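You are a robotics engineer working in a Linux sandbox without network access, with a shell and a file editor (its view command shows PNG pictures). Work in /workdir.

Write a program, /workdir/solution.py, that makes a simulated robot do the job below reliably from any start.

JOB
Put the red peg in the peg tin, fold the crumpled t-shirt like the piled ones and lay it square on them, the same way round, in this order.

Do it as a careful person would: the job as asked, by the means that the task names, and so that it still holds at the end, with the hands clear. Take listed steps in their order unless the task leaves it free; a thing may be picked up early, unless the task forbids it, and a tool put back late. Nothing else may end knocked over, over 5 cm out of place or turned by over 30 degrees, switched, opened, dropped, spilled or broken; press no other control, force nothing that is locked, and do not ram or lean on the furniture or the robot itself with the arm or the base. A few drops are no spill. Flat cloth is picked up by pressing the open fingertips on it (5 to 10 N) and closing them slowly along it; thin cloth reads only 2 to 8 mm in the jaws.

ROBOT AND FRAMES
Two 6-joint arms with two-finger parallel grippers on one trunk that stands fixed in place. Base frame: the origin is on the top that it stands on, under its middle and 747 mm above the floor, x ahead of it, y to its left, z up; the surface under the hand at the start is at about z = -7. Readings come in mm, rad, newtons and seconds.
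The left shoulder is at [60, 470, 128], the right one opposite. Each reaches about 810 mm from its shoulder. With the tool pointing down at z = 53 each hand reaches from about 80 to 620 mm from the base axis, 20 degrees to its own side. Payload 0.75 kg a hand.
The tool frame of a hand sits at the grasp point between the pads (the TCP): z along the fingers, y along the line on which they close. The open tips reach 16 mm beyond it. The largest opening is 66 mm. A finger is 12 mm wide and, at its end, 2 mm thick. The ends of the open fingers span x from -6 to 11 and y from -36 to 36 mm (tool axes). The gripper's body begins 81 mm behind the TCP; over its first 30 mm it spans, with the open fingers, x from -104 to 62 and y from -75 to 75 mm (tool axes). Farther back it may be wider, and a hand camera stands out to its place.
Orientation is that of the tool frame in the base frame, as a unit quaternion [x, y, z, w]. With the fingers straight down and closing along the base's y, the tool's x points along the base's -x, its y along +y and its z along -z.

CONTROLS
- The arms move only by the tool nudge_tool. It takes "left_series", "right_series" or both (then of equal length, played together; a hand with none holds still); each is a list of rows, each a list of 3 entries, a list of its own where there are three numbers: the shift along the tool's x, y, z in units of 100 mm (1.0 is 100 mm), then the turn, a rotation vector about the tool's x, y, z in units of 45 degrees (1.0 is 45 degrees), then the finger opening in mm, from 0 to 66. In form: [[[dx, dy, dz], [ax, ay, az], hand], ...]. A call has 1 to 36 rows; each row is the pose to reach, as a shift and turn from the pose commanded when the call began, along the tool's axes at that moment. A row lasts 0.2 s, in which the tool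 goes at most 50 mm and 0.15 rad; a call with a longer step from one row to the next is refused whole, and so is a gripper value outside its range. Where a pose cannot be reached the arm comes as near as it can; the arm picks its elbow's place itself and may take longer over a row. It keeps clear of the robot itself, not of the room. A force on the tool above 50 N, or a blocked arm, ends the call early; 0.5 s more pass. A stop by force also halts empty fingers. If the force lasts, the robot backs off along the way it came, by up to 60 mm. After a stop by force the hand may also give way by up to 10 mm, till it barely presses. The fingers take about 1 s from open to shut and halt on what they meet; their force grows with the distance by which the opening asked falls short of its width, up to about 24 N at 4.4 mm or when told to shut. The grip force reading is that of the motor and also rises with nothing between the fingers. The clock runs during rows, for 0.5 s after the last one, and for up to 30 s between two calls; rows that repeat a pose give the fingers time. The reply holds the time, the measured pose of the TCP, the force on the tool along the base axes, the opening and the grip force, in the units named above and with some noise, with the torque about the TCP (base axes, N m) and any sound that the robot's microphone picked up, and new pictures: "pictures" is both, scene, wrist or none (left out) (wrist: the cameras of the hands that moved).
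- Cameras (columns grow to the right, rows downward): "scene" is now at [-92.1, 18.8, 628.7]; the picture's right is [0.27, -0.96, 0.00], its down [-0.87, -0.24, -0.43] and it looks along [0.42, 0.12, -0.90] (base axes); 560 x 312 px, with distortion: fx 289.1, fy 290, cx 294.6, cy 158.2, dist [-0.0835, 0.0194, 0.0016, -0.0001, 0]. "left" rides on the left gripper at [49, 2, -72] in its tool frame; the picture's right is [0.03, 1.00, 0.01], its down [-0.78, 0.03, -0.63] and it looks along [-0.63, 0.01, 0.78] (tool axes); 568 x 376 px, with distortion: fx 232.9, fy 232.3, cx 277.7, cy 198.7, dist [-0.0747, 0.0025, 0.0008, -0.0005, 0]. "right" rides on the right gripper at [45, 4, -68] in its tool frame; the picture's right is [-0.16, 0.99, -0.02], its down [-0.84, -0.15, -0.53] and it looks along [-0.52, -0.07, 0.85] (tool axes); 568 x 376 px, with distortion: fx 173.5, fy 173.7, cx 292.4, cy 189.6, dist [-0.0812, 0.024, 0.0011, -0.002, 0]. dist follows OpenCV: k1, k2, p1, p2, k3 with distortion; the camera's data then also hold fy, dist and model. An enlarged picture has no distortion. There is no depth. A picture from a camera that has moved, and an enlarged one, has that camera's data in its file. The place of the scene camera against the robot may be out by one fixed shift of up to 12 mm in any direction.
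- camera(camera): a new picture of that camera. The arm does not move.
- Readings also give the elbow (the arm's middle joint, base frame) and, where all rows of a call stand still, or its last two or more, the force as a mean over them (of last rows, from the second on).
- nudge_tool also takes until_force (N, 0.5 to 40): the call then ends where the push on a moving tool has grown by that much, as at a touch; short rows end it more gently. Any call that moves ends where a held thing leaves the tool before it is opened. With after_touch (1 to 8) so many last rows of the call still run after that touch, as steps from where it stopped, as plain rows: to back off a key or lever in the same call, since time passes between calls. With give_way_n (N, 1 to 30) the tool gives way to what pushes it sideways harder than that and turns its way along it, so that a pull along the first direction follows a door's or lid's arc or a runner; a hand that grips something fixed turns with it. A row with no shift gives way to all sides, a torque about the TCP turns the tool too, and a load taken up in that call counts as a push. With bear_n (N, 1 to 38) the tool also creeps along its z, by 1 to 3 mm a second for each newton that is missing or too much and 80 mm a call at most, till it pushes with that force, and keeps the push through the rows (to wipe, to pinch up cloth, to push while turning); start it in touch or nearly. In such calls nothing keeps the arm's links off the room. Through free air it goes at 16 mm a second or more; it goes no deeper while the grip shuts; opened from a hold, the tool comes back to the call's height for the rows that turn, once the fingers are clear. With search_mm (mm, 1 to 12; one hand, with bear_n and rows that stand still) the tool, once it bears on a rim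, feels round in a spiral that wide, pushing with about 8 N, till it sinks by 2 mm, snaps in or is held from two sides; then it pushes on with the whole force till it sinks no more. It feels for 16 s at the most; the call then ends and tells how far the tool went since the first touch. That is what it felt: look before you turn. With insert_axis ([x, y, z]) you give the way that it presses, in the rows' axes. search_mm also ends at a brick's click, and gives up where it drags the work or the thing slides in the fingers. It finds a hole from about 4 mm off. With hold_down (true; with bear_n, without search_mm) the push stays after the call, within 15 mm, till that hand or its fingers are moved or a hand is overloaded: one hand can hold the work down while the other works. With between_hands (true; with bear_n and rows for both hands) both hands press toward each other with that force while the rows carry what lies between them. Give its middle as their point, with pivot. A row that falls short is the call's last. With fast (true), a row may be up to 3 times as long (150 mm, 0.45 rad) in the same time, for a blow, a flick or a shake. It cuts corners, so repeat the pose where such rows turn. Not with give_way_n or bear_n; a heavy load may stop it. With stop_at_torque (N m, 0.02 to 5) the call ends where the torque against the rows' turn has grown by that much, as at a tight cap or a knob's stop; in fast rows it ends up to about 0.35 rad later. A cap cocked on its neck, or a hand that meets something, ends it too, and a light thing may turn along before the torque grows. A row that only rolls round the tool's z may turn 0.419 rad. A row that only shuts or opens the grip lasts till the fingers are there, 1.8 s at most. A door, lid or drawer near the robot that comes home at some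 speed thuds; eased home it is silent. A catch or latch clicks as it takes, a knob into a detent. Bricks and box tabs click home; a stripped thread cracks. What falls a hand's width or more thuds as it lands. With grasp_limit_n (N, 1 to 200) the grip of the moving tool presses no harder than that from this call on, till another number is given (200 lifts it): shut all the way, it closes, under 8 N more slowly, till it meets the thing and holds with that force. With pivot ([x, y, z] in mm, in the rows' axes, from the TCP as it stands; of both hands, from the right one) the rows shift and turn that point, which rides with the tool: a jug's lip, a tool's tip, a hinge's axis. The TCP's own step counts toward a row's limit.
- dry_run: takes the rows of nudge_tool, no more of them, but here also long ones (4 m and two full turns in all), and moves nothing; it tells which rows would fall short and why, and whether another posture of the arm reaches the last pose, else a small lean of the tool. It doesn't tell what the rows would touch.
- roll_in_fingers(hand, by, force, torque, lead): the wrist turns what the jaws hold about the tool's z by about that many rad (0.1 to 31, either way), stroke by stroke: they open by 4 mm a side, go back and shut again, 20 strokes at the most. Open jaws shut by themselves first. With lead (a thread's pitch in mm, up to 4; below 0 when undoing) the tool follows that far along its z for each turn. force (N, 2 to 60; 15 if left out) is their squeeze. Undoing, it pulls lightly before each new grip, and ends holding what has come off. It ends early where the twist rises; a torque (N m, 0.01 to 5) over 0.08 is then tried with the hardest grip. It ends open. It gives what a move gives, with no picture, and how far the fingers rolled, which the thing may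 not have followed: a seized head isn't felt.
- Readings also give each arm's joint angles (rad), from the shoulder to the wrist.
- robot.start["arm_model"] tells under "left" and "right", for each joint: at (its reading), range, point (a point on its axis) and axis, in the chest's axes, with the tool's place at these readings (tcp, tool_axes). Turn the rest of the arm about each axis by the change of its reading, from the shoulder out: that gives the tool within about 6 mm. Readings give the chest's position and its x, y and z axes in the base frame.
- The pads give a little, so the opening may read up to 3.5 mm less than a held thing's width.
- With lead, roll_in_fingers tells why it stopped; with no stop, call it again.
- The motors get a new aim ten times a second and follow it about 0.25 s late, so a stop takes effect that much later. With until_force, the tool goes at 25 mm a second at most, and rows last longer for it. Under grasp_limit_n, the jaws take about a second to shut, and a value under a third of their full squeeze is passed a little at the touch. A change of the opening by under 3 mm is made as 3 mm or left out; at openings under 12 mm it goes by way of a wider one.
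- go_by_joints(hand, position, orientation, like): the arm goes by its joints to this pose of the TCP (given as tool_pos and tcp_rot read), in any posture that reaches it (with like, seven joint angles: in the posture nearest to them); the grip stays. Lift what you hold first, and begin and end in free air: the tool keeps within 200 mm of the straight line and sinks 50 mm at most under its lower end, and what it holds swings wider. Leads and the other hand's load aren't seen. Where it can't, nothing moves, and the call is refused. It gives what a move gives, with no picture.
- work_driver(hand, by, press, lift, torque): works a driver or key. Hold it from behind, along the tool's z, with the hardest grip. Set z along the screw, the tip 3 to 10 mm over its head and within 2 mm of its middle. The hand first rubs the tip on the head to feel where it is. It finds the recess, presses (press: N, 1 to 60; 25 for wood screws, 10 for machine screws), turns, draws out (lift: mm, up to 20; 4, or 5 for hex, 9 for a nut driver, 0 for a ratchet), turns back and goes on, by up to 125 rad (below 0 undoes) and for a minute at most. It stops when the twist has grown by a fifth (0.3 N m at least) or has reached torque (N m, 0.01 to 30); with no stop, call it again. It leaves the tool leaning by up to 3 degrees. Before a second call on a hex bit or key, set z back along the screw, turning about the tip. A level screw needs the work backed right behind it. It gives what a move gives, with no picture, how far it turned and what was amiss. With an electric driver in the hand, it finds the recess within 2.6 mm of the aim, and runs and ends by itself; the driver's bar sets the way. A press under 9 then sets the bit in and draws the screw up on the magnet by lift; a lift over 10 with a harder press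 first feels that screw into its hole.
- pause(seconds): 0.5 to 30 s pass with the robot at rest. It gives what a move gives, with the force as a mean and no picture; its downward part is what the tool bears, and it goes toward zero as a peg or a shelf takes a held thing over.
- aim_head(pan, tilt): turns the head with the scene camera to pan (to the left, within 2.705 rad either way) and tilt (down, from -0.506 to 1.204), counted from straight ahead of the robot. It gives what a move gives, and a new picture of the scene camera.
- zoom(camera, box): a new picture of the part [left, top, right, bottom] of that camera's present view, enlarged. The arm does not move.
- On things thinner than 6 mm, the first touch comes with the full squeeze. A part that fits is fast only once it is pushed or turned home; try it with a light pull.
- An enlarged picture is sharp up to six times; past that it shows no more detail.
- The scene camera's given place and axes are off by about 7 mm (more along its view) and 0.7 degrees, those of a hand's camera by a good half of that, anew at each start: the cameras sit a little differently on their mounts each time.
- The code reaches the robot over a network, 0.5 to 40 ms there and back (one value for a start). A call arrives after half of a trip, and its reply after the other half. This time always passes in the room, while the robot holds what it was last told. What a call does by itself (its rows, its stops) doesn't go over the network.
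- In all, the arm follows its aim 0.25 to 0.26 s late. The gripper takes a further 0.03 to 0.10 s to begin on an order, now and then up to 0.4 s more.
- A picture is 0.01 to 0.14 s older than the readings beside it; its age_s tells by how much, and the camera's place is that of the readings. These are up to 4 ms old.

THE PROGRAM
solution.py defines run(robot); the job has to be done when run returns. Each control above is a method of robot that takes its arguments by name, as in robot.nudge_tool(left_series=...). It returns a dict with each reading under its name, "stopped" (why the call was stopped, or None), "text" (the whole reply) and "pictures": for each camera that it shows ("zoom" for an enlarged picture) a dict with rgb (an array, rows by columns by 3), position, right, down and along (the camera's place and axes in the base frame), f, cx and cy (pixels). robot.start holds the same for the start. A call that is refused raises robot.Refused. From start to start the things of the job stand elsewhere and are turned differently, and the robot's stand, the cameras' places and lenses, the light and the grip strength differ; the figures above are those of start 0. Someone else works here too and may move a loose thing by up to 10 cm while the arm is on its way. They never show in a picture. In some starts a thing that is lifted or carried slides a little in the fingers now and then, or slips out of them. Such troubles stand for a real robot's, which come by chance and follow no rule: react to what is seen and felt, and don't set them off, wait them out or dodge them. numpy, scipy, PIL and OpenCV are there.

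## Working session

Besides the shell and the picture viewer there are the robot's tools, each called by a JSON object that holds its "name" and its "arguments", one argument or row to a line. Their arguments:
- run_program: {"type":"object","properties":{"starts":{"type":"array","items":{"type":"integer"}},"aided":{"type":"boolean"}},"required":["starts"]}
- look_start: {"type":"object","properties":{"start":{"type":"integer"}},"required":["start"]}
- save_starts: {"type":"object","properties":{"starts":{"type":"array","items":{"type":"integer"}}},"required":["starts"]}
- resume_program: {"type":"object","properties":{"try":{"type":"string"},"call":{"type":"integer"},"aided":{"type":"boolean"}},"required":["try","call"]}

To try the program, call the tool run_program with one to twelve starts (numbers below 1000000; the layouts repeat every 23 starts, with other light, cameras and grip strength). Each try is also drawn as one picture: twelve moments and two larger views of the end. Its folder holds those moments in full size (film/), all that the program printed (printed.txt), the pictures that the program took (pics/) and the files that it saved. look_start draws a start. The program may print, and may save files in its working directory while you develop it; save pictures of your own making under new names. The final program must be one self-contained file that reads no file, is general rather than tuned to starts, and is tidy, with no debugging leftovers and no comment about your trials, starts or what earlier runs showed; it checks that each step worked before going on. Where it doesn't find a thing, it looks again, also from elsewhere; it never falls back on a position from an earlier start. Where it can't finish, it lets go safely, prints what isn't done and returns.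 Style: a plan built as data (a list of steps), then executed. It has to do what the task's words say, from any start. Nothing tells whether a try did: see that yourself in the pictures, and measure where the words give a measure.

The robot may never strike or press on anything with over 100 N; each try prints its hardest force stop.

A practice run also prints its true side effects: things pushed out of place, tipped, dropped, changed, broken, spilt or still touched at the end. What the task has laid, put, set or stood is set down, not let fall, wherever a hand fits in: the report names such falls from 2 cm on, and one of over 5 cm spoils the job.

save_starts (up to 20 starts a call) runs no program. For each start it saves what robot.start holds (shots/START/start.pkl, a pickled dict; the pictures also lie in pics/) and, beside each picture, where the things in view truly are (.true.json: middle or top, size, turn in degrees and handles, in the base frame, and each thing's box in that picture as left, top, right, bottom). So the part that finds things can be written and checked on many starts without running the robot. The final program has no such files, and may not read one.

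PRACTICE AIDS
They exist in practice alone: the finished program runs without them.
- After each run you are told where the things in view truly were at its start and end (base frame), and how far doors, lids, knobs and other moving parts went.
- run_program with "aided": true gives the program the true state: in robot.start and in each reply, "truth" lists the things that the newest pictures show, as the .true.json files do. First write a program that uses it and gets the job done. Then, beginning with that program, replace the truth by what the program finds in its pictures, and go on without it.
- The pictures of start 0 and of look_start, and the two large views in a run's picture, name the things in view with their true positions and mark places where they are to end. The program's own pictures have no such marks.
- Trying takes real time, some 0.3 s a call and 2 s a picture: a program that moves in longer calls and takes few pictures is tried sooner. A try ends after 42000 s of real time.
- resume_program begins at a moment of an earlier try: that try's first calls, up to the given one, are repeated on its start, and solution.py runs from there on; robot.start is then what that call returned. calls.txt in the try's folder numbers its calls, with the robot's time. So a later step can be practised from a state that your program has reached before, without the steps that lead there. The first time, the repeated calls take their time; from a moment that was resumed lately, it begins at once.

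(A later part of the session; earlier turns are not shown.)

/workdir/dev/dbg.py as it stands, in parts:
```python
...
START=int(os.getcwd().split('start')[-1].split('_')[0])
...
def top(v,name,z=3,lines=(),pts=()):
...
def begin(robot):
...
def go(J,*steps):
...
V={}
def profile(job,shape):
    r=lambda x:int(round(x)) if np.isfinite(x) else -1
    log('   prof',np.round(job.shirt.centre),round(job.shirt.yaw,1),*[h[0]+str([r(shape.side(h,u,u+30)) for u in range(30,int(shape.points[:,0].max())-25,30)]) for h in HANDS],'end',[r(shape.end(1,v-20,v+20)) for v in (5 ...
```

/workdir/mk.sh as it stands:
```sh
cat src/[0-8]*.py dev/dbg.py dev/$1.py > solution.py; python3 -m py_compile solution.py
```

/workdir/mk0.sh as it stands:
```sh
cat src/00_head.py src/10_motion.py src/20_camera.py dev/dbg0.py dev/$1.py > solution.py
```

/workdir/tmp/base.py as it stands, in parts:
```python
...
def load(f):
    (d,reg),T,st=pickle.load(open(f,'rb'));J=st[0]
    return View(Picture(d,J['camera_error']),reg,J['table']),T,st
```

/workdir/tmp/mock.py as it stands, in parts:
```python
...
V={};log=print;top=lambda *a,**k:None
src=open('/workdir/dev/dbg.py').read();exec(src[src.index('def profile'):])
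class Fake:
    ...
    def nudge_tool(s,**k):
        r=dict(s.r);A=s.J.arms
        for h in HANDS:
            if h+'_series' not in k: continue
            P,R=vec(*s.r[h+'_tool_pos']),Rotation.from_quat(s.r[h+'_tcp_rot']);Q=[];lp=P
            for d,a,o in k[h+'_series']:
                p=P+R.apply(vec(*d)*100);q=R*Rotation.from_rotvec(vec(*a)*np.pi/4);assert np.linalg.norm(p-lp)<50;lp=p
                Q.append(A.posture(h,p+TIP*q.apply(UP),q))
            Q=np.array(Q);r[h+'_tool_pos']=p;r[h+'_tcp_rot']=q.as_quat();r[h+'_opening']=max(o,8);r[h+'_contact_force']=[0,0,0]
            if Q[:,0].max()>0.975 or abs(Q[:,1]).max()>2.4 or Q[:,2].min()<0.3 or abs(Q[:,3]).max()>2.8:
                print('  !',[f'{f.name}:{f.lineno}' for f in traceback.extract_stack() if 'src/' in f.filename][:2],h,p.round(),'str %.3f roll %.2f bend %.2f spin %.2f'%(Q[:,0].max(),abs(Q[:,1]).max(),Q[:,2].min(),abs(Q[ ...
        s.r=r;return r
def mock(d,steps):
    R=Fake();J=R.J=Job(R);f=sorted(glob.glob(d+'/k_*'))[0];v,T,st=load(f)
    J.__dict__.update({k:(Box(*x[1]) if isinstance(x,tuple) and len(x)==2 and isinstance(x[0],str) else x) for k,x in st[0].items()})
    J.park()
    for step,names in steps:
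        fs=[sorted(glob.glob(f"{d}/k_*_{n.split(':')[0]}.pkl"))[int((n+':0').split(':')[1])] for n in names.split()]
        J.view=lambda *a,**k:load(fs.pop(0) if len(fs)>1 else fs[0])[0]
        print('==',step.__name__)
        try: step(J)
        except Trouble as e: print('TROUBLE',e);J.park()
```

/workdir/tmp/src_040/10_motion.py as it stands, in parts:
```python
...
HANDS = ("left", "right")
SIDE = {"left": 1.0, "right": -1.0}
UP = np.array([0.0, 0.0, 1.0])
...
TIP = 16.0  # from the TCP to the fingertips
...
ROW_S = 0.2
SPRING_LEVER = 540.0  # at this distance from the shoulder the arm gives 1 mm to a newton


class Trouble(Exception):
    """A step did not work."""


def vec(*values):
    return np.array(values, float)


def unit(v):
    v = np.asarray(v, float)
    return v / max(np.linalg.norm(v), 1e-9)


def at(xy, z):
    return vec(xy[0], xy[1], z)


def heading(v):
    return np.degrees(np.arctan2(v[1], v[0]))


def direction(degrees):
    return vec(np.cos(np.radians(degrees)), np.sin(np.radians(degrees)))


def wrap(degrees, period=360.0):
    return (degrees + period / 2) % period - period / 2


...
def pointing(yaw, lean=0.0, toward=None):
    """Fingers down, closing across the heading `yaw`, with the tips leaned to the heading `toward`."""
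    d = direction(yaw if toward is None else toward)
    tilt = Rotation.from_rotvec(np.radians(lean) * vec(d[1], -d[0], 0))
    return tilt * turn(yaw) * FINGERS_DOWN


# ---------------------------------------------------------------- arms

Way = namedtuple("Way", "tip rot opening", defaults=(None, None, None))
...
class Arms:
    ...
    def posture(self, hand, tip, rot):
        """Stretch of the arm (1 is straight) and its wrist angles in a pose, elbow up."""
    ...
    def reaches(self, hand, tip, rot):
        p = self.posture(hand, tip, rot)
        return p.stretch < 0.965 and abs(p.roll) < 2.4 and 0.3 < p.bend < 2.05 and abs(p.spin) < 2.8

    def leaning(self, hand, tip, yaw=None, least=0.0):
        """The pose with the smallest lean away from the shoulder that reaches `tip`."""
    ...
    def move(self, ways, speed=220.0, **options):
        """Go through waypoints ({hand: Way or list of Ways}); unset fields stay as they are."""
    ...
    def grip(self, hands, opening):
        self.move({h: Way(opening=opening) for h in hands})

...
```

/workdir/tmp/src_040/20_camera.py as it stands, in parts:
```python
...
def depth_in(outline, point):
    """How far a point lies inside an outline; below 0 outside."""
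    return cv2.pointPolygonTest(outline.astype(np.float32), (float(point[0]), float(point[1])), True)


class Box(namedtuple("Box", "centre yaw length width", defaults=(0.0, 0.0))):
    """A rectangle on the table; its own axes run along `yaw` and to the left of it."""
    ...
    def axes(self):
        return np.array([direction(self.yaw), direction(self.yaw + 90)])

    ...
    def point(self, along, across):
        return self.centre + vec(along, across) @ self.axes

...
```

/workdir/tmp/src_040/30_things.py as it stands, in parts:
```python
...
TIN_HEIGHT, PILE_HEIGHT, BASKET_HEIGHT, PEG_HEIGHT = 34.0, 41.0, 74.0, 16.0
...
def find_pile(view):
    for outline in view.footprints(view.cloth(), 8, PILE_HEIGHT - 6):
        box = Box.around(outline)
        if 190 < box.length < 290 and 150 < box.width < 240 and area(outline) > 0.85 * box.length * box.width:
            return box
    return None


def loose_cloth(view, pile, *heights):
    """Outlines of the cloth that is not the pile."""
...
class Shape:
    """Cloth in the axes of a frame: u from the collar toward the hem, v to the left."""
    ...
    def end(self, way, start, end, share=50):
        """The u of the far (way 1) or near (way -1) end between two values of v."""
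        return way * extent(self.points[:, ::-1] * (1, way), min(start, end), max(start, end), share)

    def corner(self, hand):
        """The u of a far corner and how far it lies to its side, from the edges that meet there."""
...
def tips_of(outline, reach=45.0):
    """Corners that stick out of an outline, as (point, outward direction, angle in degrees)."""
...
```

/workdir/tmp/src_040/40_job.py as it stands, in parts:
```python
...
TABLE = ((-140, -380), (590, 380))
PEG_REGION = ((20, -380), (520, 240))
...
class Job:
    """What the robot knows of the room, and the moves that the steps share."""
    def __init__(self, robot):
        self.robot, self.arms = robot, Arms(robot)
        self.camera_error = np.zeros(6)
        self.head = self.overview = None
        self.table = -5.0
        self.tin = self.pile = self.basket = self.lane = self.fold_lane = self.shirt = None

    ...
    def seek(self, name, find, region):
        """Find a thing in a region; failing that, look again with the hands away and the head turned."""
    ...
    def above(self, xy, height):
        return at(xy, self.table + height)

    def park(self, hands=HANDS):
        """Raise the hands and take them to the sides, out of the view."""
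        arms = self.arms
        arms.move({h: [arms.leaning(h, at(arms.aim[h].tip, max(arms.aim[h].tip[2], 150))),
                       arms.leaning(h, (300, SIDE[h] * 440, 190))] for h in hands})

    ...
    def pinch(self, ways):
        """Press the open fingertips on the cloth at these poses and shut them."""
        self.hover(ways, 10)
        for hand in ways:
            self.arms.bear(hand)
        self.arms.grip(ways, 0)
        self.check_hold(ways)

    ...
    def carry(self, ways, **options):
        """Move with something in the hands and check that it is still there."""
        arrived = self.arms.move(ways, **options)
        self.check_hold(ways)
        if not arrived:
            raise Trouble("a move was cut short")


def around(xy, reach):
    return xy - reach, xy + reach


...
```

View /workdir/runs/040_start2/film.png

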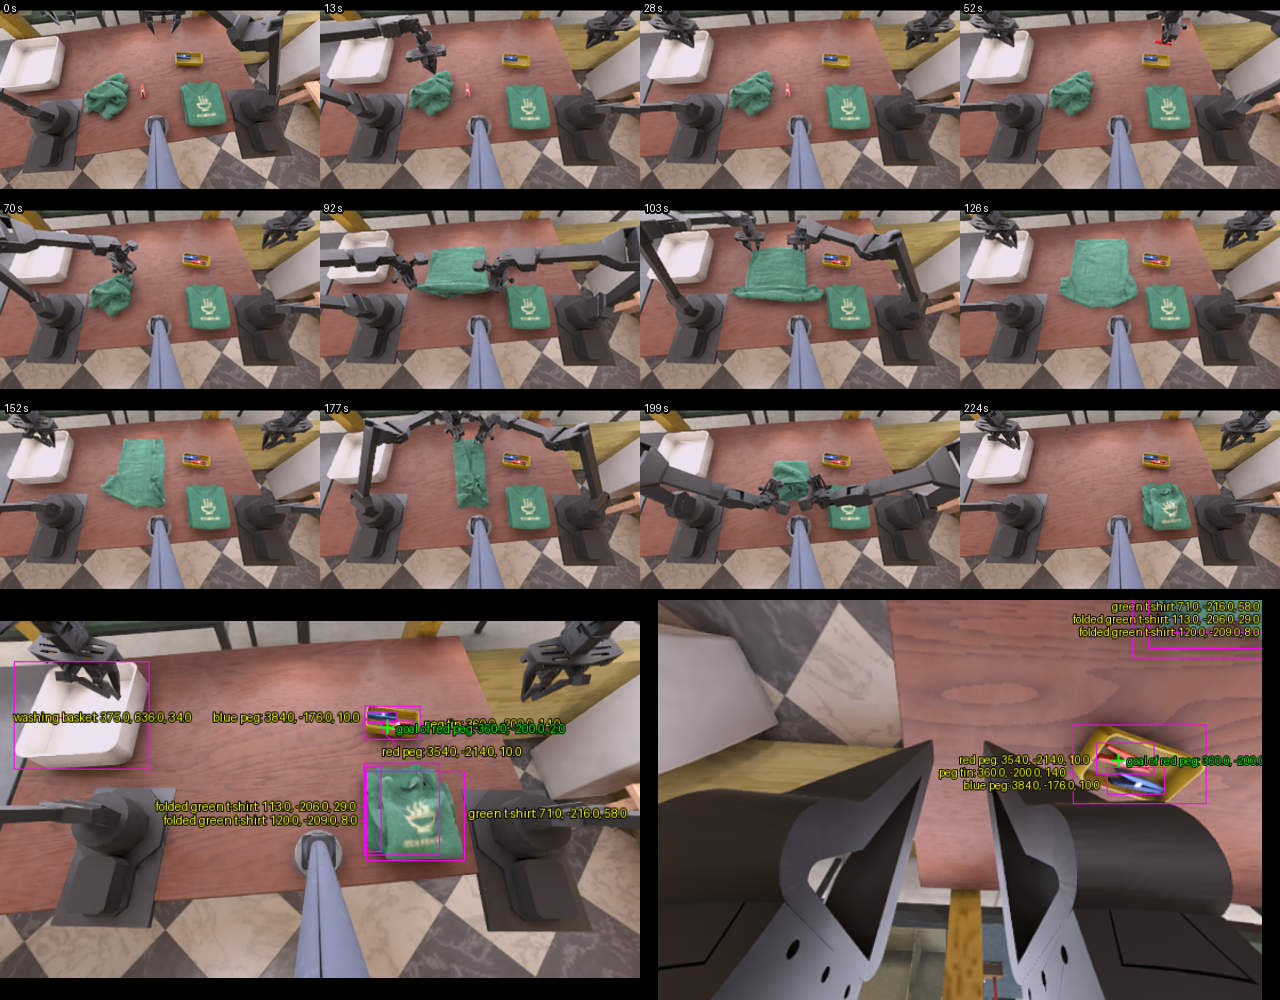

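```bash
cd /workdir && python3 - <<'E'
import re
s=open('src/10_motion.py').read()
s=s.replace('''SPRING_LEVER = 540.0  # at this distance from the shoulder the arm gives 1 mm to a newton
''','''SPRING_LEVER = 540.0  # at this distance from the shoulder the arm gives 1 mm to a newton
# Balls (x, y, z, radius) that enclose a hand, from its fingertips in tool axes, and the trunk with its head.
HAND_BALLS = np.array([(0, 62, -112, 22), (0, -62, -112, 22), (-72, 0, -125, 36), (62, 0, -95, 30),
                       (0, 0, -60, 22), (0, 0, -150, 45), (0, 0, -216, 48)], float)
TRUNK_BALLS = np.array([(-0.146 * z, 0, z, 28 if z < 600 else 70) for z in range(30, 631, 30)])
''')
s=s.replace("p.stretch < 0.965","p.stretch < 0.975")
s=s.replace('''# ---------------------------------------------------------------- arms
''','''def trunk_gap(tip, rot):
    """The room between the trunk and a hand in this pose."""
    apart = np.linalg.norm((tip + rot.apply(HAND_BALLS[:, :3]))[:, None] - TRUNK_BALLS[:, :3], axis=-1)
    return (apart - HAND_BALLS[:, 3:] - TRUNK_BALLS[:, 3]).min()


# ---------------------------------------------------------------- arms
''')
open('src/10_motion.py','w').write(s)
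s=open('src/40_job.py').read()
s=s.replace("self.tin = self.pile = self.basket = self.lane = self.fold_lane = self.shirt = None","self.tin = self.pile = self.basket = self.shirt = None")
open('src/40_job.py','w').write(s)
E
cat > src/50_spread.py <<'E'

# ---------------------------------------------------------------- steps: spreading the shirt

HALF_LENGTH, HALF_BODY, HALF_SPAN = 222.0, 155.0, 235.0  # of the spread shirt
WORK_REGION = ((30, -220), (615, 420))


def see_shirt(job, *heights, region=WORK_REGION):
    view = job.view(region)
    outlines = loose_cloth(view, job.pile, *heights)
    top(view, traceback.extract_stack()[-2].name, lines=outlines)  # DEV
    if not outlines:
        raise Trouble("cannot see the shirt")
    return outlines


def survey(job):
    """Find the things that the shirt has to keep clear of."""
    job.pile = job.seek("the pile", find_pile, TABLE)
    job.pile = find_pile(job.view(around(job.pile.centre, 165))) or job.pile
    job.tin = job.seek("the peg tin", find_tin, PEG_REGION)


def clear_frame(job, wish, shifts, yaws, places, widths):
    """The frame near `wish` in which cloth of these half widths at these places keeps off other things."""
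    things = [(job.tin.outline, 3.0), (job.pile.outline, 2.0)] + [(job.basket, 1.0)] * (job.basket is not None)
    border = [(u, side * np.interp(u, places, widths))
              for u in range(places[0], places[-1], 12) for side in (-1, -0.5, 0, 1)]

    def cost(frame):
        points = [frame.point(*uv) for uv in border]
        overlap = sum(weight * max(0, *(depth_in(thing, p) + 10 for p in points)) for thing, weight in things)
        return overlap + 0.8 * abs(frame.yaw - wish.yaw) + 0.25 * np.linalg.norm(frame.centre - wish.centre)

    return min((Box(wish.centre + (0, shift), wish.yaw + yaw) for shift in shifts for yaw in yaws), key=cost)


def level_grip(job, hand, xy, yaw, opening, wish=0):
    """A pose whose fingertips close level with the table, across `yaw`, leaning about as wished."""
    for lean in sorted(range(-44, 45, 4), key=lambda lean: abs(lean - wish)):
        if all(job.arms.reaches(hand, job.above(xy, z), pointing(yaw, lean)) for z in (-5, 70)):
            return Way(job.above(xy, 0), pointing(yaw, lean), opening)
    return Way(job.above(xy, 0), job.arms.leaning(hand, job.above(xy, 70)).rot, opening)


def both_hands(job, half, path):
    """Ways for two hands that stay `half` either side of the shirt's axis, through (u, height, least lean, yaw)."""
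    return {h: [job.arms.leaning(h, job.above(job.shirt.point(u, SIDE[h] * half), z), yaw, lean)
                for u, z, lean, yaw in path] for h in HANDS}


def take_sleeves(job):
    """Lift the heap by the tip that sticks out most; the opposite sleeve then trails on the table."""
    arms = job.arms
    heap = see_shirt(job, 8, region=TABLE)[0]
    middle = heap.mean(0)
    tip = max(tips_of(heap), key=lambda t: np.linalg.norm(t.point - middle) + 20 * t.outward @ unit((350, 0) - middle))
    job.pinch({"left": level_grip(job, "left", tip.point - 25 * tip.outward, heading(tip.outward), 40)})
    job.carry({"left": [arms.leaning("left", job.above(tip.point + (20, 20), 150), heading(tip.outward)),
                        arms.leaning("left", (300, 120, 370), -30, 30), arms.leaning("left", (400, 100, 520), 0, 50),
                        arms.leaning("left", (415, 100, 465), 0, 50), arms.leaning("left", (500, 110, 330), 0, 45)]})
    tips = [t for t in tips_of(see_shirt(job, 8, region=((200, -80), (560, 300)))[0], 60) if t.point[0] < 470]
    tip = max(tips, key=lambda t: t.point @ direction(155))
    spot = tip.point - 24 * tip.outward
    log('tips', tips, spot)  # DEV
    job.pinch({"right": level_grip(job, "right", spot, np.clip(heading(-tip.outward), 20, 90), 40)})


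def lay_by_sleeves(job):
    """Stretch the shirt between its sleeves and draw it onto the table, so that its hem lies flat."""
    job.shirt = clear_frame(job, Box(vec(200, 70), 0), range(-40, 120, 5), (0, 4, 8, 12),
                            (-50, 40, 55, 300), (HALF_SPAN, HALF_SPAN, HALF_BODY + 10, HALF_BODY + 10))
    job.carry(both_hands(job, 200, [(340, 375, 45, None), (272, 280, 30, None), (150, 140, 10, None),
                                    (68, 60, 0, None), (0, 50, 0, None)]))
    job.arms.grip(HANDS, 40)
    job.park()


def lay_by_hem(job):
    """Lift the shirt by the corners of its hem and lay it out flat on its other face, collar ahead."""
    arms, frame = job.arms, job.shirt
    shape = Shape(see_shirt(job, 3)[:1], frame)
    corners = {h: frame.point(*vec(*shape.corner(h)) * (1, SIDE[h])) for h in HANDS}
    hem = corners["left"] - corners["right"]
    log('hem', corners, np.linalg.norm(hem))  # DEV
    if not 270 < np.linalg.norm(hem) < 350:
        raise Trouble("the hem does not lie open")
    yaw = heading(hem) - 90
    job.pinch({h: level_grip(job, h, Box(corners[h], yaw).point(-18, -SIDE[h] * 24), yaw, 42) for h in HANDS})
    job.carry(both_hands(job, 114, [(210, 255, 10, frame.yaw), (110, 477, 55, frame.yaw)]))
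    job.shirt = clear_frame(job, Box(vec(345, 95), 0), range(-50, 105, 5), (-8, -4, 0),
                            (-215, 25, 45, 130, 200), (HALF_BODY + 10, HALF_BODY + 10, 210, 220, 110))
    a = job.shirt.yaw
    far = min(190, 190 - 0.9 * (job.shirt.point(190, 0)[1] - 130))
    log('lane', job.shirt, far)  # DEV
    job.carry(both_hands(job, 114, [(far - 5, 462, 60, a), (far, 432, 60, a), (far - 32, 400, 50, a), (-5, 215, 10, a),
                                    (-155, 57, 0, a), (-212, 14, 0, a)]))
    arms.grip(HANDS, 22)
    arms.move({h: Way(arms.aim[h].tip + at(SIDE[h] * 28 * job.shirt.axes[1], 4)) for h in HANDS})
    job.park()

E
cat > src/60_fold.py <<'E'

# ---------------------------------------------------------------- steps: folding

STIFF = 18.0  # how far pinched cloth stands out of the jaws before it hangs


def find_collar(outlines, frame):
    """The point midway between the two tips of the collar, at the far end of the frame."""
    points = Shape(outlines, frame).points
    points = points[np.abs(points[:, 1]) < 125]
    points = points[points[:, 0] > points[:, 0].max() - 45]

    def tips(v):
        return [points[np.argmax(points[:, 0] - 0.5 * np.abs(points[:, 1] - v - side * 53))] for side in (-1, 1)]

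    def sharp(v):
        return sum(t[0] - 0.5 * abs(t[1] - v - side * 53) for side, t in zip((-1, 1), tips(v)))

    return frame.point(*np.mean(tips(max(range(-60, 61, 2), key=sharp)), axis=0))


def crease_hold(job, hand, point, yaw, lean, roll=0.0, stiff=STIFF):
    """A pose that holds a crease along `yaw` and lets the cloth hang from `point`.

    The hand rolls about the crease, and gives up some of its lean along it, as little as reach and trunk allow.
    """
    tilts = [(l, r) for l in range(-40, 41, 5) for r in range(-100, 101, 5)]
    for l, r in sorted(tilts, key=lambda t: 5 * (t[0] - lean) ** 2 + (t[1] - roll) ** 2):
        rot = Rotation.from_rotvec(np.radians(r) * at(direction(yaw), 0)) * pointing(yaw, l)
        tip = point + stiff * (-UP - rot.apply(UP))
        if job.arms.reaches(hand, tip, rot) and trunk_gap(tip, rot) > 14:
            return Way(tip, rot)
    raise Trouble(f"the {hand} hand cannot reach {np.round(point)}")


def fold_in_half(job):
    """Lift the shirt by its waist and lay it down so that the lower half trails under the upper."""
    arms, bite, half = job.arms, V.get('wbite', 46), V.get('whalf', 128)
    outlines = see_shirt(job, 3)[:1]
    shape = Shape(outlines, job.shirt)
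    collar = find_collar(outlines, job.shirt)
    hips = job.shirt.point(-100, (shape.side("left", -150, -50) - shape.side("right", -150, -50)) / 2)
    flat = Box(collar - V.get('drop', HALF_LENGTH) * unit(collar - hips), heading(collar - hips))
    shape = Shape(outlines, flat)
    flat = flat._replace(centre=flat.point(0, (shape.side("left", -70, -10) - shape.side("right", -70, -10)) / 2))
    job.shirt = flat  # DEV
    profile(job, Shape(outlines, flat))  # DEV
    job.pinch({h: level_grip(job, h, flat.point(0, SIDE[h] * half), flat.yaw - SIDE[h] * 90, bite, 8) for h in HANDS})

    job.shirt = goal = clear_frame(job, Box(vec(305, 15), 75), range(0, 60, 5), (0, 5, 10),
                                   (-10, 20, 120, 220), (HALF_BODY + 10, 210, HALF_SPAN, HALF_BODY))
    drop = HALF_LENGTH - bite / 2
    over = Box(goal.point(drop + 45, 0), goal.yaw)
    path = [(flat, 120), (flat, drop + 45), (Box((flat.centre + over.centre) / 2, (flat.yaw + goal.yaw) / 2), drop + 55)]
    path += [(Box(goal.point(u, 0), goal.yaw), z)
             for u, z in ((drop + 45, drop + 25), (drop + 25, drop - 5), (125, 95), (60, 35), (bite / 2 - 4, 12))]
    job.carry({h: [crease_hold(job, h, job.above(frame.point(0, SIDE[h] * half), z), frame.yaw - SIDE[h] * 90, 8)
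                   for frame, z in path] for h in HANDS}, speed=170)
    arms.grip(HANDS, 20)
    arms.move({h: Way(arms.aim[h].tip + at(-22 * goal.axes[0], 14)) for h in HANDS}, speed=100)
    job.park()


def lay_on_pile(job):
    """Lift the halved shirt along its left crease and drape it on the pile, both sides trailing under."""
    arms, bite, crease = job.arms, V.get('bite', 50), V.get('crease', 96)
    job.pile = find_pile(job.view(around(job.pile.centre, 165))) or job.seek("the pile", find_pile, TABLE)
    pile = job.pile._replace(yaw=wrap(job.pile.yaw, 180))
    shirt = job.shirt
    shape = Shape(see_shirt(job, 6)[:1], shirt)
    profile(job, shape)  # DEV
    fold, front = shape.end(-1, 60, 110), shape.end(1, 40, 70, 80)
    places = {"left": front - V.get('back', 48), "right": fold + 20}
    leans = {"left": -20, "right": 20}
    job.pinch({h: level_grip(job, h, shirt.point(places[h], crease), shirt.yaw, bite, leans[h]) for h in HANDS})
    places = {h: u - (fold + front) / 2 for h, u in places.items()}
    shirt = Box(shirt.point((fold + front) / 2, 0), shirt.yaw)
    log('places', places, fold, front)  # DEV

    def ways(path, stiff=STIFF):
        return {h: [crease_hold(job, h, job.above(frame.point(places[h], v), z), frame.yaw, leans[h],
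                                roll * (h == "left"), stiff) for frame, v, z, roll in path] for h in HANDS}

    hang = PILE_HEIGHT + crease + HALF_SPAN - bite / 2
    edge = crease - 5
    side = V.get('side', -72)
    job.carry(ways([(shirt, 70, 130, 0), (shirt, 30, hang + 15, -20), (Box(vec(265, -60), 35), 0, hang + 20, -50),
                    (Box(vec(210, pile.centre[1]), 5), 60, hang + 20, -60), (pile, 60, hang + 15, -60)]), speed=170)
    top(job.view(around(pile.centre, 190)), 'over', 45, lines=[pile.outline])  # DEV
    job.carry(ways([(pile, 45, hang - 5, -60), (pile, side, hang - 26 + side, -60)]), speed=120)
    top(job.view(around(pile.centre, 190)), 'down', 45, lines=[pile.outline])  # DEV
    job.carry(ways([(pile, side + 5, hang - 138, -60), (pile, -30, PILE_HEIGHT + 122, -50), (pile, 30, PILE_HEIGHT + 62, -45)]), speed=120)
    job.carry(ways([(pile, edge - bite / 2 + 4, PILE_HEIGHT + 22, -40)], 0), speed=100)
    top(job.view(around(pile.centre, 190)), 'laid', 60, lines=[pile.outline])  # DEV
    arms.grip(HANDS, 20)
    arms.move(ways([(pile, edge + 8, PILE_HEIGHT + 36, -40), (pile, edge + 10, PILE_HEIGHT + 110, -40)], 0), speed=100)
    arms.move({"left": arms.leaning("left", (330, 60, 190)), "right": arms.leaning("right", (200, -200, 190))})
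    job.park()
    top(job.view(around(pile.centre, 190)), 'final', 60, lines=[pile.outline])  # DEV
E
python3 - <<'E'
s=open('/workdir/dev/dbg.py').read()
s=s[:s.index('def profile')]+'''def profile(job,shape):
    r=lambda x:int(round(x)) if np.isfinite(x) else -1
    us=range(int(shape.points[:,0].min()),int(shape.points[:,0].max())-15,30)
    log('   prof',np.round(job.shirt.centre),round(job.shirt.yaw,1),*[h[0]+str([r(shape.side(h,u,u+30)) for u in us]) for h in HANDS],*[str([r(shape.end(w,v-15,v+15)) for v in (130,90,53,0,-53,-90,-130)]) for w in (1,-1)])
'''
open('/workdir/dev/dbg.py','w').write(s)
s=open('/workdir/tmp/mock.py').read()
s=s.replace("r=dict(s.r);A=s.J.arms","r=dict(s.r);A=s.J.arms;B={}")
s=s.replace("Q.append(A.posture(h,p+TIP*q.apply(UP),q))","t=p+TIP*q.apply(UP);Q.append(A.posture(h,t,q)+(trunk_gap(t,q),));B.setdefault(h,[]).append(t+q.apply(HAND_BALLS[:,:3]))")
s=s.replace("Q[:,0].max()>0.975","V.get('all') or Q[:,4].min()<10 or Q[:,0].max()>0.98 or len(Q)>1 and abs(np.diff(Q[:,1:4],axis=0)).max()>0.35")
s=s.replace("abs(Q[:,3]).max()))","abs(Q[:,3]).max()),'trunk',round(Q[:,4].min()),'step %.2f'%(abs(np.diff(Q[:,1:4],axis=0)).max() if len(Q)>1 else 0))")
s=s.replace("        s.r=r;return r","""        if len(B)==2:
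            g=(np.linalg.norm(np.array(B['left'])[:,:,None]-np.array(B['right'])[:,None],axis=-1)-HAND_BALLS[:,3:]-HAND_BALLS[:,3]).min()
            if g<20: print('  !! hands',round(g),[f'{f.name}:{f.lineno}' for f in traceback.extract_stack() if 'src/' in f.filename][:2])
        s.r=r;return r""")
s=s[:s.index('def mock')]+'''
FLAT=np.array([(-222,155),(25,155),(15,200),(107,235),(172,156),(222,53),(210,0)],float);FLAT=np.vstack([FLAT,FLAT[-2::-1]*(1,-1)])
HALF=np.array([(0,155),(25,155),(15,200),(107,235),(172,156),(222,155)],float);HALF=np.vstack([HALF,HALF[::-1]*(1,-1)])
SLV=np.array([(-40,235),(30,235),(40,155),(280,155)],float);SLV=np.vstack([SLV,SLV[::-1]*(1,-1)])
def dense(P): return np.vstack([np.linspace(a,b,int(np.linalg.norm(a-b)/1.5),endpoint=False) for a,b in zip(P,np.roll(P,-1,0))])
def layout(n):
    T={}
    for f in glob.glob(f'/workdir/shots/{n}/pics/*.true.json'):
        for t in json.load(open(f))['things']:
            if 'centre' in t and not(t['name'].startswith('folded') and t['centre'][2]<16): T[t['name']]=t
    b=lambda k:Box(vec(*T[k]['centre'][:2]),T[k]['yaw'],*T[k]['size'][:2]) if k in T else None
    p=b('folded green t-shirt') or Box(vec(0,-190),-90,0,0);bk=b('washing basket')
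    return Box(p.centre,p.yaw+90,222,183),b('peg tin'),None if bk is None else bk.outline
def mock(n,steps):
    global see_shirt,find_pile
    R=Fake();J=R.J=Job(R);J.pile,J.tin,J.basket=layout(n);J.view=lambda *a,**k:None;find_pile=lambda v:J.pile
    J.park()
    for step,P in steps:
        see_shirt=lambda *a,**k:[J.shirt.centre+dense(P)@J.shirt.axes]
        try: step(J)
        except Trouble as e: print('TROUBLE',step.__name__,e);J.park()
        if V.get('all'): print('==',step.__name__,J.shirt)
'''
open('/workdir/tmp/mock.py','w').write(s)
E
cat > tmp/m1.py <<'E'
exec(open('/workdir/tmp/mock.py').read())
import time
log=lambda *a:None
V['all']=len(sys.argv)==2
for n in map(int,sys.argv[1:]):
    t=time.time();print('#####',n,layout(n)[0][:2]);mock(n,[(lay_by_sleeves,SLV),(lay_by_hem,SLV),(fold_in_half,FLAT),(lay_on_pile,HALF)]);print(round(time.time()-t,1))
E
python3 tmp/m1.py 0; python3 tmp/m1.py 13 16 17 18 6 2
```

```text
##### 0 (array([  36., -235.]), -3.0)
  ! ['park:60', 'move:152'] left [300. 440. 206.] str 0.784 roll 0.00 bend 1.50 spin 0.59 trunk 346 step 0.10
  ! ['park:60', 'move:152'] right [ 300. -440.  206.] str 0.923 roll 0.00 bend 1.50 spin 0.78 trunk 282 step 0.13
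  ! ['lay_by_sleeves:73', 'carry:95'] left [200. 335.  61.] str 0.866 roll 0.01 bend 0.98 spin 0.03 trunk 291 step 0.04
  ! ['lay_by_sleeves:73', 'carry:95'] right [200. -65.  61.] str 0.971 roll 0.02 bend 1.07 spin 0.15 trunk 119 step 0.09
  ! ['lay_by_sleeves:75', 'grip:180'] left [200. 335.  61.] str 0.388 roll 0.00 bend 0.98 spin 0.00 trunk 291 step 0.00
  ! ['lay_by_sleeves:75', 'grip:180'] right [200. -65.  61.] str 0.741 roll 0.00 bend 1.13 spin 0.00 trunk 119 step 0.00
  ! ['lay_by_sleeves:76', 'park:60'] left [300. 440. 206.] str 0.608 roll 0.00 bend 1.13 spin 0.04 trunk 294 step 0.14
  ! ['lay_by_sleeves:76', 'park:60'] right [ 300. -440.  206.] str 0.809 roll 0.00 bend 1.23 spin 0.17 trunk 124 step 0.11
== lay_by_sleeves Box(centre=array([200., 135.]), yaw=0, length=0.0, width=0.0)
  ! ['lay_by_hem:89', 'pinch:82'] left [462. 266.  31.] str 0.785 roll 0.00 bend 1.08 spin 0.47 trunk 432 step 0.07
  ! ['lay_by_hem:89', 'pinch:82'] right [455.   4.  30.] str 0.965 roll 0.38 bend 1.11 spin 1.09 trunk 312 step 0.14
  ! ['lay_by_hem:89', 'pinch:82'] left [462. 266.  21.] str 0.759 roll 0.00 bend 1.06 spin 0.47 trunk 431 step 0.00
  ! ['lay_by_hem:89', 'pinch:82'] right [455.   4.  20.] str 0.947 roll 0.38 bend 1.16 spin 1.10 trunk 315 step 0.00
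  ! ['lay_by_hem:89', 'pinch:84'] left [462. 266.  21.] str 0.759 roll 0.00 bend 1.06 spin 0.47 trunk 431 step 0.00
  ! ['lay_by_hem:89', 'pinch:84'] right [455.   4.  20.] str 0.947 roll 0.38 bend 1.16 spin 1.10 trunk 315 step 0.00
  ! ['lay_by_hem:89', 'pinch:85'] left [462. 266.  21.] str 0.759 roll 0.00 bend 1.06 spin 0.47 trunk 431 step 0.00
  ! ['lay_by_hem:89', 'pinch:85'] right [455.   4.  20.] str 0.947 roll 0.38 bend 1.16 spin 1.10 trunk 315 step 0.00
  ! ['lay_by_hem:90', 'carry:95'] left [300. 258. 481.] str 0.831 roll 0.05 bend 1.12 spin 0.72 trunk 318 step 0.09
  ! ['lay_by_hem:90', 'carry:95'] right [304.   9. 480.] str 0.964 roll 0.32 bend 1.15 spin 1.10 trunk 224 step 0.07
  ! ['lay_by_hem:96', 'carry:95'] left [133. 209.  25.] str 0.925 roll 0.04 bend 0.82 spin 1.30 trunk 160 step 0.12
  ! ['lay_by_hem:96', 'carry:95'] right [133. -19.  25.] str 0.974 roll 0.05 bend 0.77 spin 1.41 trunk 29 step 0.12
  ! ['lay_by_hem:98', 'grip:180'] left [133. 209.  25.] str 0.475 roll 0.00 bend 0.82 spin 1.30 trunk 160 step 0.00
  ! ['lay_by_hem:98', 'grip:180'] right [133. -19.  25.] str 0.771 roll 0.00 bend 1.08 spin 1.41 trunk 29 step 0.00
  ! ['lay_by_hem:99', 'move:152'] left [133. 237.  29.] str 0.436 roll 0.00 bend 0.82 spin 1.27 trunk 181 step 0.00
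  ! ['lay_by_hem:99', 'move:152'] right [133. -47.  29.] str 0.728 roll 0.00 bend 1.04 spin 1.40 trunk 40 step 0.00
  ! ['lay_by_hem:100', 'park:60'] left [300. 440. 206.] str 0.608 roll 0.00 bend 0.88 spin 1.14 trunk 173 step 0.13
  ! ['lay_by_hem:100', 'park:60'] right [ 300. -440.  206.] str 0.810 roll 0.00 bend 1.08 spin 1.26 trunk 47 step 0.14
== lay_by_hem Box(centre=array([345.,  95.]), yaw=0, length=0.0, width=0.0)
  ! ['fold_in_half:48', 'pinch:82'] left [345. 225.  31.] str 0.641 roll 0.15 bend 0.84 spin 1.02 trunk 332 step 0.11
  ! ['fold_in_half:48', 'pinch:82'] right [345. -35.  31.] str 0.857 roll 0.09 bend 1.07 spin 0.65 trunk 252 step 0.10
  ! ['fold_in_half:48', 'pinch:82'] left [345. 225.  21.] str 0.610 roll 0.15 bend 0.81 spin 1.02 trunk 331 step 0.00
  ! ['fold_in_half:48', 'pinch:82'] right [345. -35.  21.] str 0.834 roll 0.09 bend 1.05 spin 0.65 trunk 251 step 0.00
  ! ['fold_in_half:48', 'pinch:84'] left [345. 225.  21.] str 0.610 roll 0.15 bend 0.81 spin 1.02 trunk 331 step 0.00
  ! ['fold_in_half:48', 'pinch:84'] right [345. -35.  21.] str 0.834 roll 0.09 bend 1.05 spin 0.65 trunk 251 step 0.00
  ! ['fold_in_half:48', 'pinch:85'] left [345. 225.  21.] str 0.610 roll 0.15 bend 0.81 spin 1.02 trunk 331 step 0.00
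  ! ['fold_in_half:48', 'pinch:85'] right [345. -35.  21.] str 0.834 roll 0.09 bend 1.05 spin 0.65 trunk 251 step 0.00
  ! ['fold_in_half:57', 'carry:95'] left [181.  68.  22.] str 0.788 roll 0.20 bend 0.89 spin 1.21 trunk 91 step 0.12
  ! ['fold_in_half:57', 'carry:95'] right [438.  -7.  22.] str 0.974 roll 1.91 bend 0.20 spin 3.12 trunk 255 step 5.91
  ! ['fold_in_half:59', 'grip:180'] left [181.  68.  22.] str 0.681 roll 0.20 bend 0.89 spin 1.21 trunk 91 step 0.00
  ! ['fold_in_half:59', 'grip:180'] right [438.  -7.  22.] str 0.972 roll 0.24 bend 1.42 spin 2.12 trunk 335 step 0.00
  ! ['fold_in_half:60', 'move:152'] left [175.  47.  36.] str 0.718 roll 0.19 bend 0.93 spin 1.22 trunk 76 step 0.04
  ! ['fold_in_half:60', 'move:152'] right [432. -28.  36.] str 0.958 roll 0.24 bend 1.35 spin 2.15 trunk 332 step 0.03
  ! ['fold_in_half:61', 'park:60'] left [300. 440. 206.] str 0.825 roll 0.17 bend 0.99 spin 1.12 trunk 82 step 0.09
  ! ['fold_in_half:61', 'park:60'] right [ 300. -440.  206.] str 0.974 roll 0.24 bend 1.30 spin 2.01 trunk 334 step 0.16
== fold_in_half Box(centre=array([305.,  15.]), yaw=75, length=0.0, width=0.0)
  ! ['lay_on_pile:75', 'pinch:82'] left [259. 213.  30.] str 0.600 roll 0.49 bend 0.71 spin 1.78 trunk 265 step 0.17
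  ! ['lay_on_pile:75', 'pinch:82'] right [216.  54.  30.] str 0.823 roll 0.03 bend 0.76 spin 0.23 trunk 118 step 0.08
  ! ['lay_on_pile:75', 'pinch:82'] left [259. 213.  20.] str 0.494 roll 0.51 bend 0.67 spin 1.64 trunk 264 step 0.00
  ! ['lay_on_pile:75', 'pinch:82'] right [216.  54.  20.] str 0.801 roll 0.02 bend 0.74 spin 0.04 trunk 116 step 0.00
  ! ['lay_on_pile:75', 'pinch:84'] left [259. 213.  20.] str 0.494 roll 0.51 bend 0.67 spin 1.64 trunk 264 step 0.00
  ! ['lay_on_pile:75', 'pinch:84'] right [216.  54.  20.] str 0.801 roll 0.02 bend 0.74 spin 0.04 trunk 116 step 0.00
  ! ['lay_on_pile:75', 'pinch:85'] left [259. 213.  20.] str 0.494 roll 0.51 bend 0.67 spin 1.64 trunk 264 step 0.00
  ! ['lay_on_pile:75', 'pinch:85'] right [216.  54.  20.] str 0.801 roll 0.02 bend 0.74 spin 0.04 trunk 116 step 0.00
  ! ['lay_on_pile:87', 'carry:95'] left [ 115. -151.  355.] str 0.962 roll 0.99 bend 0.78 spin 1.99 trunk 102 step 0.15
  ! ['lay_on_pile:87', 'carry:95'] right [ -61. -176.  371.] str 0.970 roll 0.38 bend 0.81 spin 2.08 trunk 79 step 0.15
  ! ['lay_on_pile:90', 'carry:95'] left [ 106. -278.  232.] str 0.970 roll 1.26 bend 0.53 spin 0.92 trunk 104 step 0.10
  ! ['lay_on_pile:90', 'carry:95'] right [ -70. -302.  258.] str 0.869 roll 0.41 bend 1.89 spin 2.44 trunk 89 step 0.04
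  ! ['lay_on_pile:92', 'carry:95'] left [ 113. -186.  103.] str 0.965 roll 1.23 bend 0.53 spin 0.74 trunk 102 step 0.11
  ! ['lay_on_pile:92', 'carry:95'] right [ -65. -200.  112.] str 0.657 roll 0.28 bend 1.36 spin 2.45 trunk 100 step 0.07
  ! ['lay_on_pile:93', 'carry:95'] left [ 109. -159.   70.] str 0.902 roll 0.78 bend 0.80 spin 0.74 trunk 81 step 0.01
  ! ['lay_on_pile:93', 'carry:95'] right [ -57. -160.   73.] str 0.640 roll 0.31 bend 1.25 spin 2.31 trunk 65 step 0.04
  ! ['lay_on_pile:95', 'grip:180'] left [ 109. -159.   70.] str 0.880 roll 0.77 bend 0.80 spin 0.73 trunk 81 step 0.00
  ! ['lay_on_pile:95', 'grip:180'] right [ -57. -160.   73.] str 0.640 roll 0.31 bend 1.25 spin 2.29 trunk 65 step 0.00
  ! ['lay_on_pile:96', 'move:152'] left [ 110. -128.  158.] str 0.868 roll 0.80 bend 0.78 spin 0.84 trunk 66 step 0.05
  ! ['lay_on_pile:96', 'move:152'] right [ -55. -129.  161.] str 0.740 roll 0.31 bend 1.27 spin 2.26 trunk 32 step 0.06
  ! ['lay_on_pile:97', 'move:152'] left [330.  60. 206.] str 0.931 roll 0.62 bend 1.06 spin 0.78 trunk 90 step 0.13
  ! ['lay_on_pile:97', 'move:152'] right [ 200. -200.  206.] str 0.709 roll 0.29 bend 1.36 spin 1.96 trunk 30 step 0.26
  ! ['lay_on_pile:98', 'park:60'] left [300. 440. 206.] str 0.931 roll 0.00 bend 1.48 spin 0.16 trunk 270 step 0.09
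  ! ['lay_on_pile:98', 'park:60'] right [ 300. -440.  206.] str 0.680 roll 0.00 bend 1.48 spin 0.06 trunk 204 step 0.03
== lay_on_pile Box(centre=array([305.,  15.]), yaw=75, length=0.0, width=0.0)
0.7
##### 13 (array([ -18., -229.]), -1.0)
  ! ['fold_in_half:57', 'carry:95'] right [438.  -7.  22.] str 0.974 roll 1.91 bend 0.22 spin 3.12 trunk 261 step 5.91
0.6
##### 16 (array([  29., -180.]), -7.0)
  ! ['fold_in_half:57', 'carry:95'] right [438.  -7.  22.] str 0.974 roll 1.91 bend 0.20 spin 3.12 trunk 255 step 5.91
  ! ['lay_on_pile:97', 'move:152'] right [ 200. -200.  206.] str 0.708 roll 0.52 bend 1.17 spin 2.26 trunk 10 step 0.28
0.6
##### 17 (array([  56., -254.]), -1.0)
  ! ['fold_in_half:57', 'carry:95'] right [438.  -7.  22.] str 0.974 roll 1.91 bend 0.20 spin 3.12 trunk 252 step 5.91
0.7
##### 18 (array([  61., -244.]), 2.0)
TROUBLE fold_in_half the right hand cannot reach [492. 233. 219.]
0.6
##### 6 (array([   0., -190.]), 0)
  ! ['fold_in_half:57', 'carry:95'] right [438.  -7.  22.] str 0.974 roll 1.91 bend 0.20 spin 3.12 trunk 255 step 5.91
0.7
##### 2 (array([ 103., -227.]), 1.0)
  ! ['fold_in_half:57', 'carry:95'] right [438.  -7.  22.] str 0.974 roll 1.91 bend 0.20 spin 3.12 trunk 255 step 5.91
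0.7
```

```bash
cd /workdir && python3 - <<'E'
s=open('src/50_spread.py').read()
s=s.replace("def clear_frame(job, wish, shifts, yaws, places, widths):","def clear_frame(job, wish, shifts, yaws, places, widths, way=(0, 1)):")
s=s.replace("Box(wish.centre + (0, shift), wish.yaw + yaw)","Box(wish.centre + shift * vec(*way), wish.yaw + yaw)")
open('src/50_spread.py','w').write(s)
s=open('src/60_fold.py').read()
s=s.replace('''Box(vec(305, 15), 75), range(0, 60, 5), (0, 5, 10),
                                   (-10, 20, 120, 220), (HALF_BODY + 10, 210, HALF_SPAN, HALF_BODY))''','''Box(vec(245, 25), 60), range(0, 60, 5), (0, 5),
                                   (-5, 20, 120, 220), (HALF_BODY + 5, 200, HALF_SPAN, HALF_BODY), (-0.5, 1))''')
s=s.replace("over = Box(goal.point(drop + 45, 0), goal.yaw)","over = Box(goal.point(drop, 0), goal.yaw)")
s=s.replace("((drop + 45, drop + 25), (drop + 25, drop - 5), (125, 95), (60, 35), (bite / 2 - 4, 12))","((drop + 12, drop + 25), (drop + 4, drop), (112, 100), (52, 38), (bite / 2 - 4, 12))")
s=s.replace("(pile, edge + 10, PILE_HEIGHT + 110, -40)","(pile, edge, PILE_HEIGHT + 75, -40), (pile, 30, PILE_HEIGHT + 130, -50)")
open('src/60_fold.py','w').write(s)
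E
python3 tmp/m1.py 0 13 16 17 18 6 2 12 9 19 21 5
```

```text
##### 0 (array([  36., -235.]), -3.0)
0.6
##### 13 (array([ -18., -229.]), -1.0)
0.6
##### 16 (array([  29., -180.]), -7.0)
0.6
##### 17 (array([  56., -254.]), -1.0)
0.6
##### 18 (array([  61., -244.]), 2.0)
0.6
##### 6 (array([   0., -190.]), 0)
0.6
##### 2 (array([ 103., -227.]), 1.0)
0.6
##### 12 (array([  32., -235.]), -7.0)
0.6
##### 9 (array([  57., -188.]), 0.0)
0.6
##### 19 (array([   0., -231.]), 4.0)
0.6
##### 21 (array([  12., -225.]), 8.0)
0.6
##### 5 (array([  39., -248.]), 6.0)
0.6
```

```bash
cd /workdir && cat > dev/f3.py <<'E'
VAR={0:dict(),1:dict(bite=62,back=52),2:dict(bite=40,back=44),4:dict(side=-92),5:dict(bite=62,back=52,side=-92),6:dict(crease=90),
9:dict(bite=40,back=44,crease=90),12:dict(),13:dict(bite=62,back=52,crease=90),16:dict(side=-92,crease=90),17:dict(),18:dict()}
def run(robot):
    V.update(VAR.get(START,{}));log(V)
    J=begin(robot);go(J,calibrate,stow_peg,survey,take_sleeves,lay_by_sleeves,lay_by_hem,fold_in_half,lay_on_pile)
E
sh mk.sh f3
```

```text
(no output)
```

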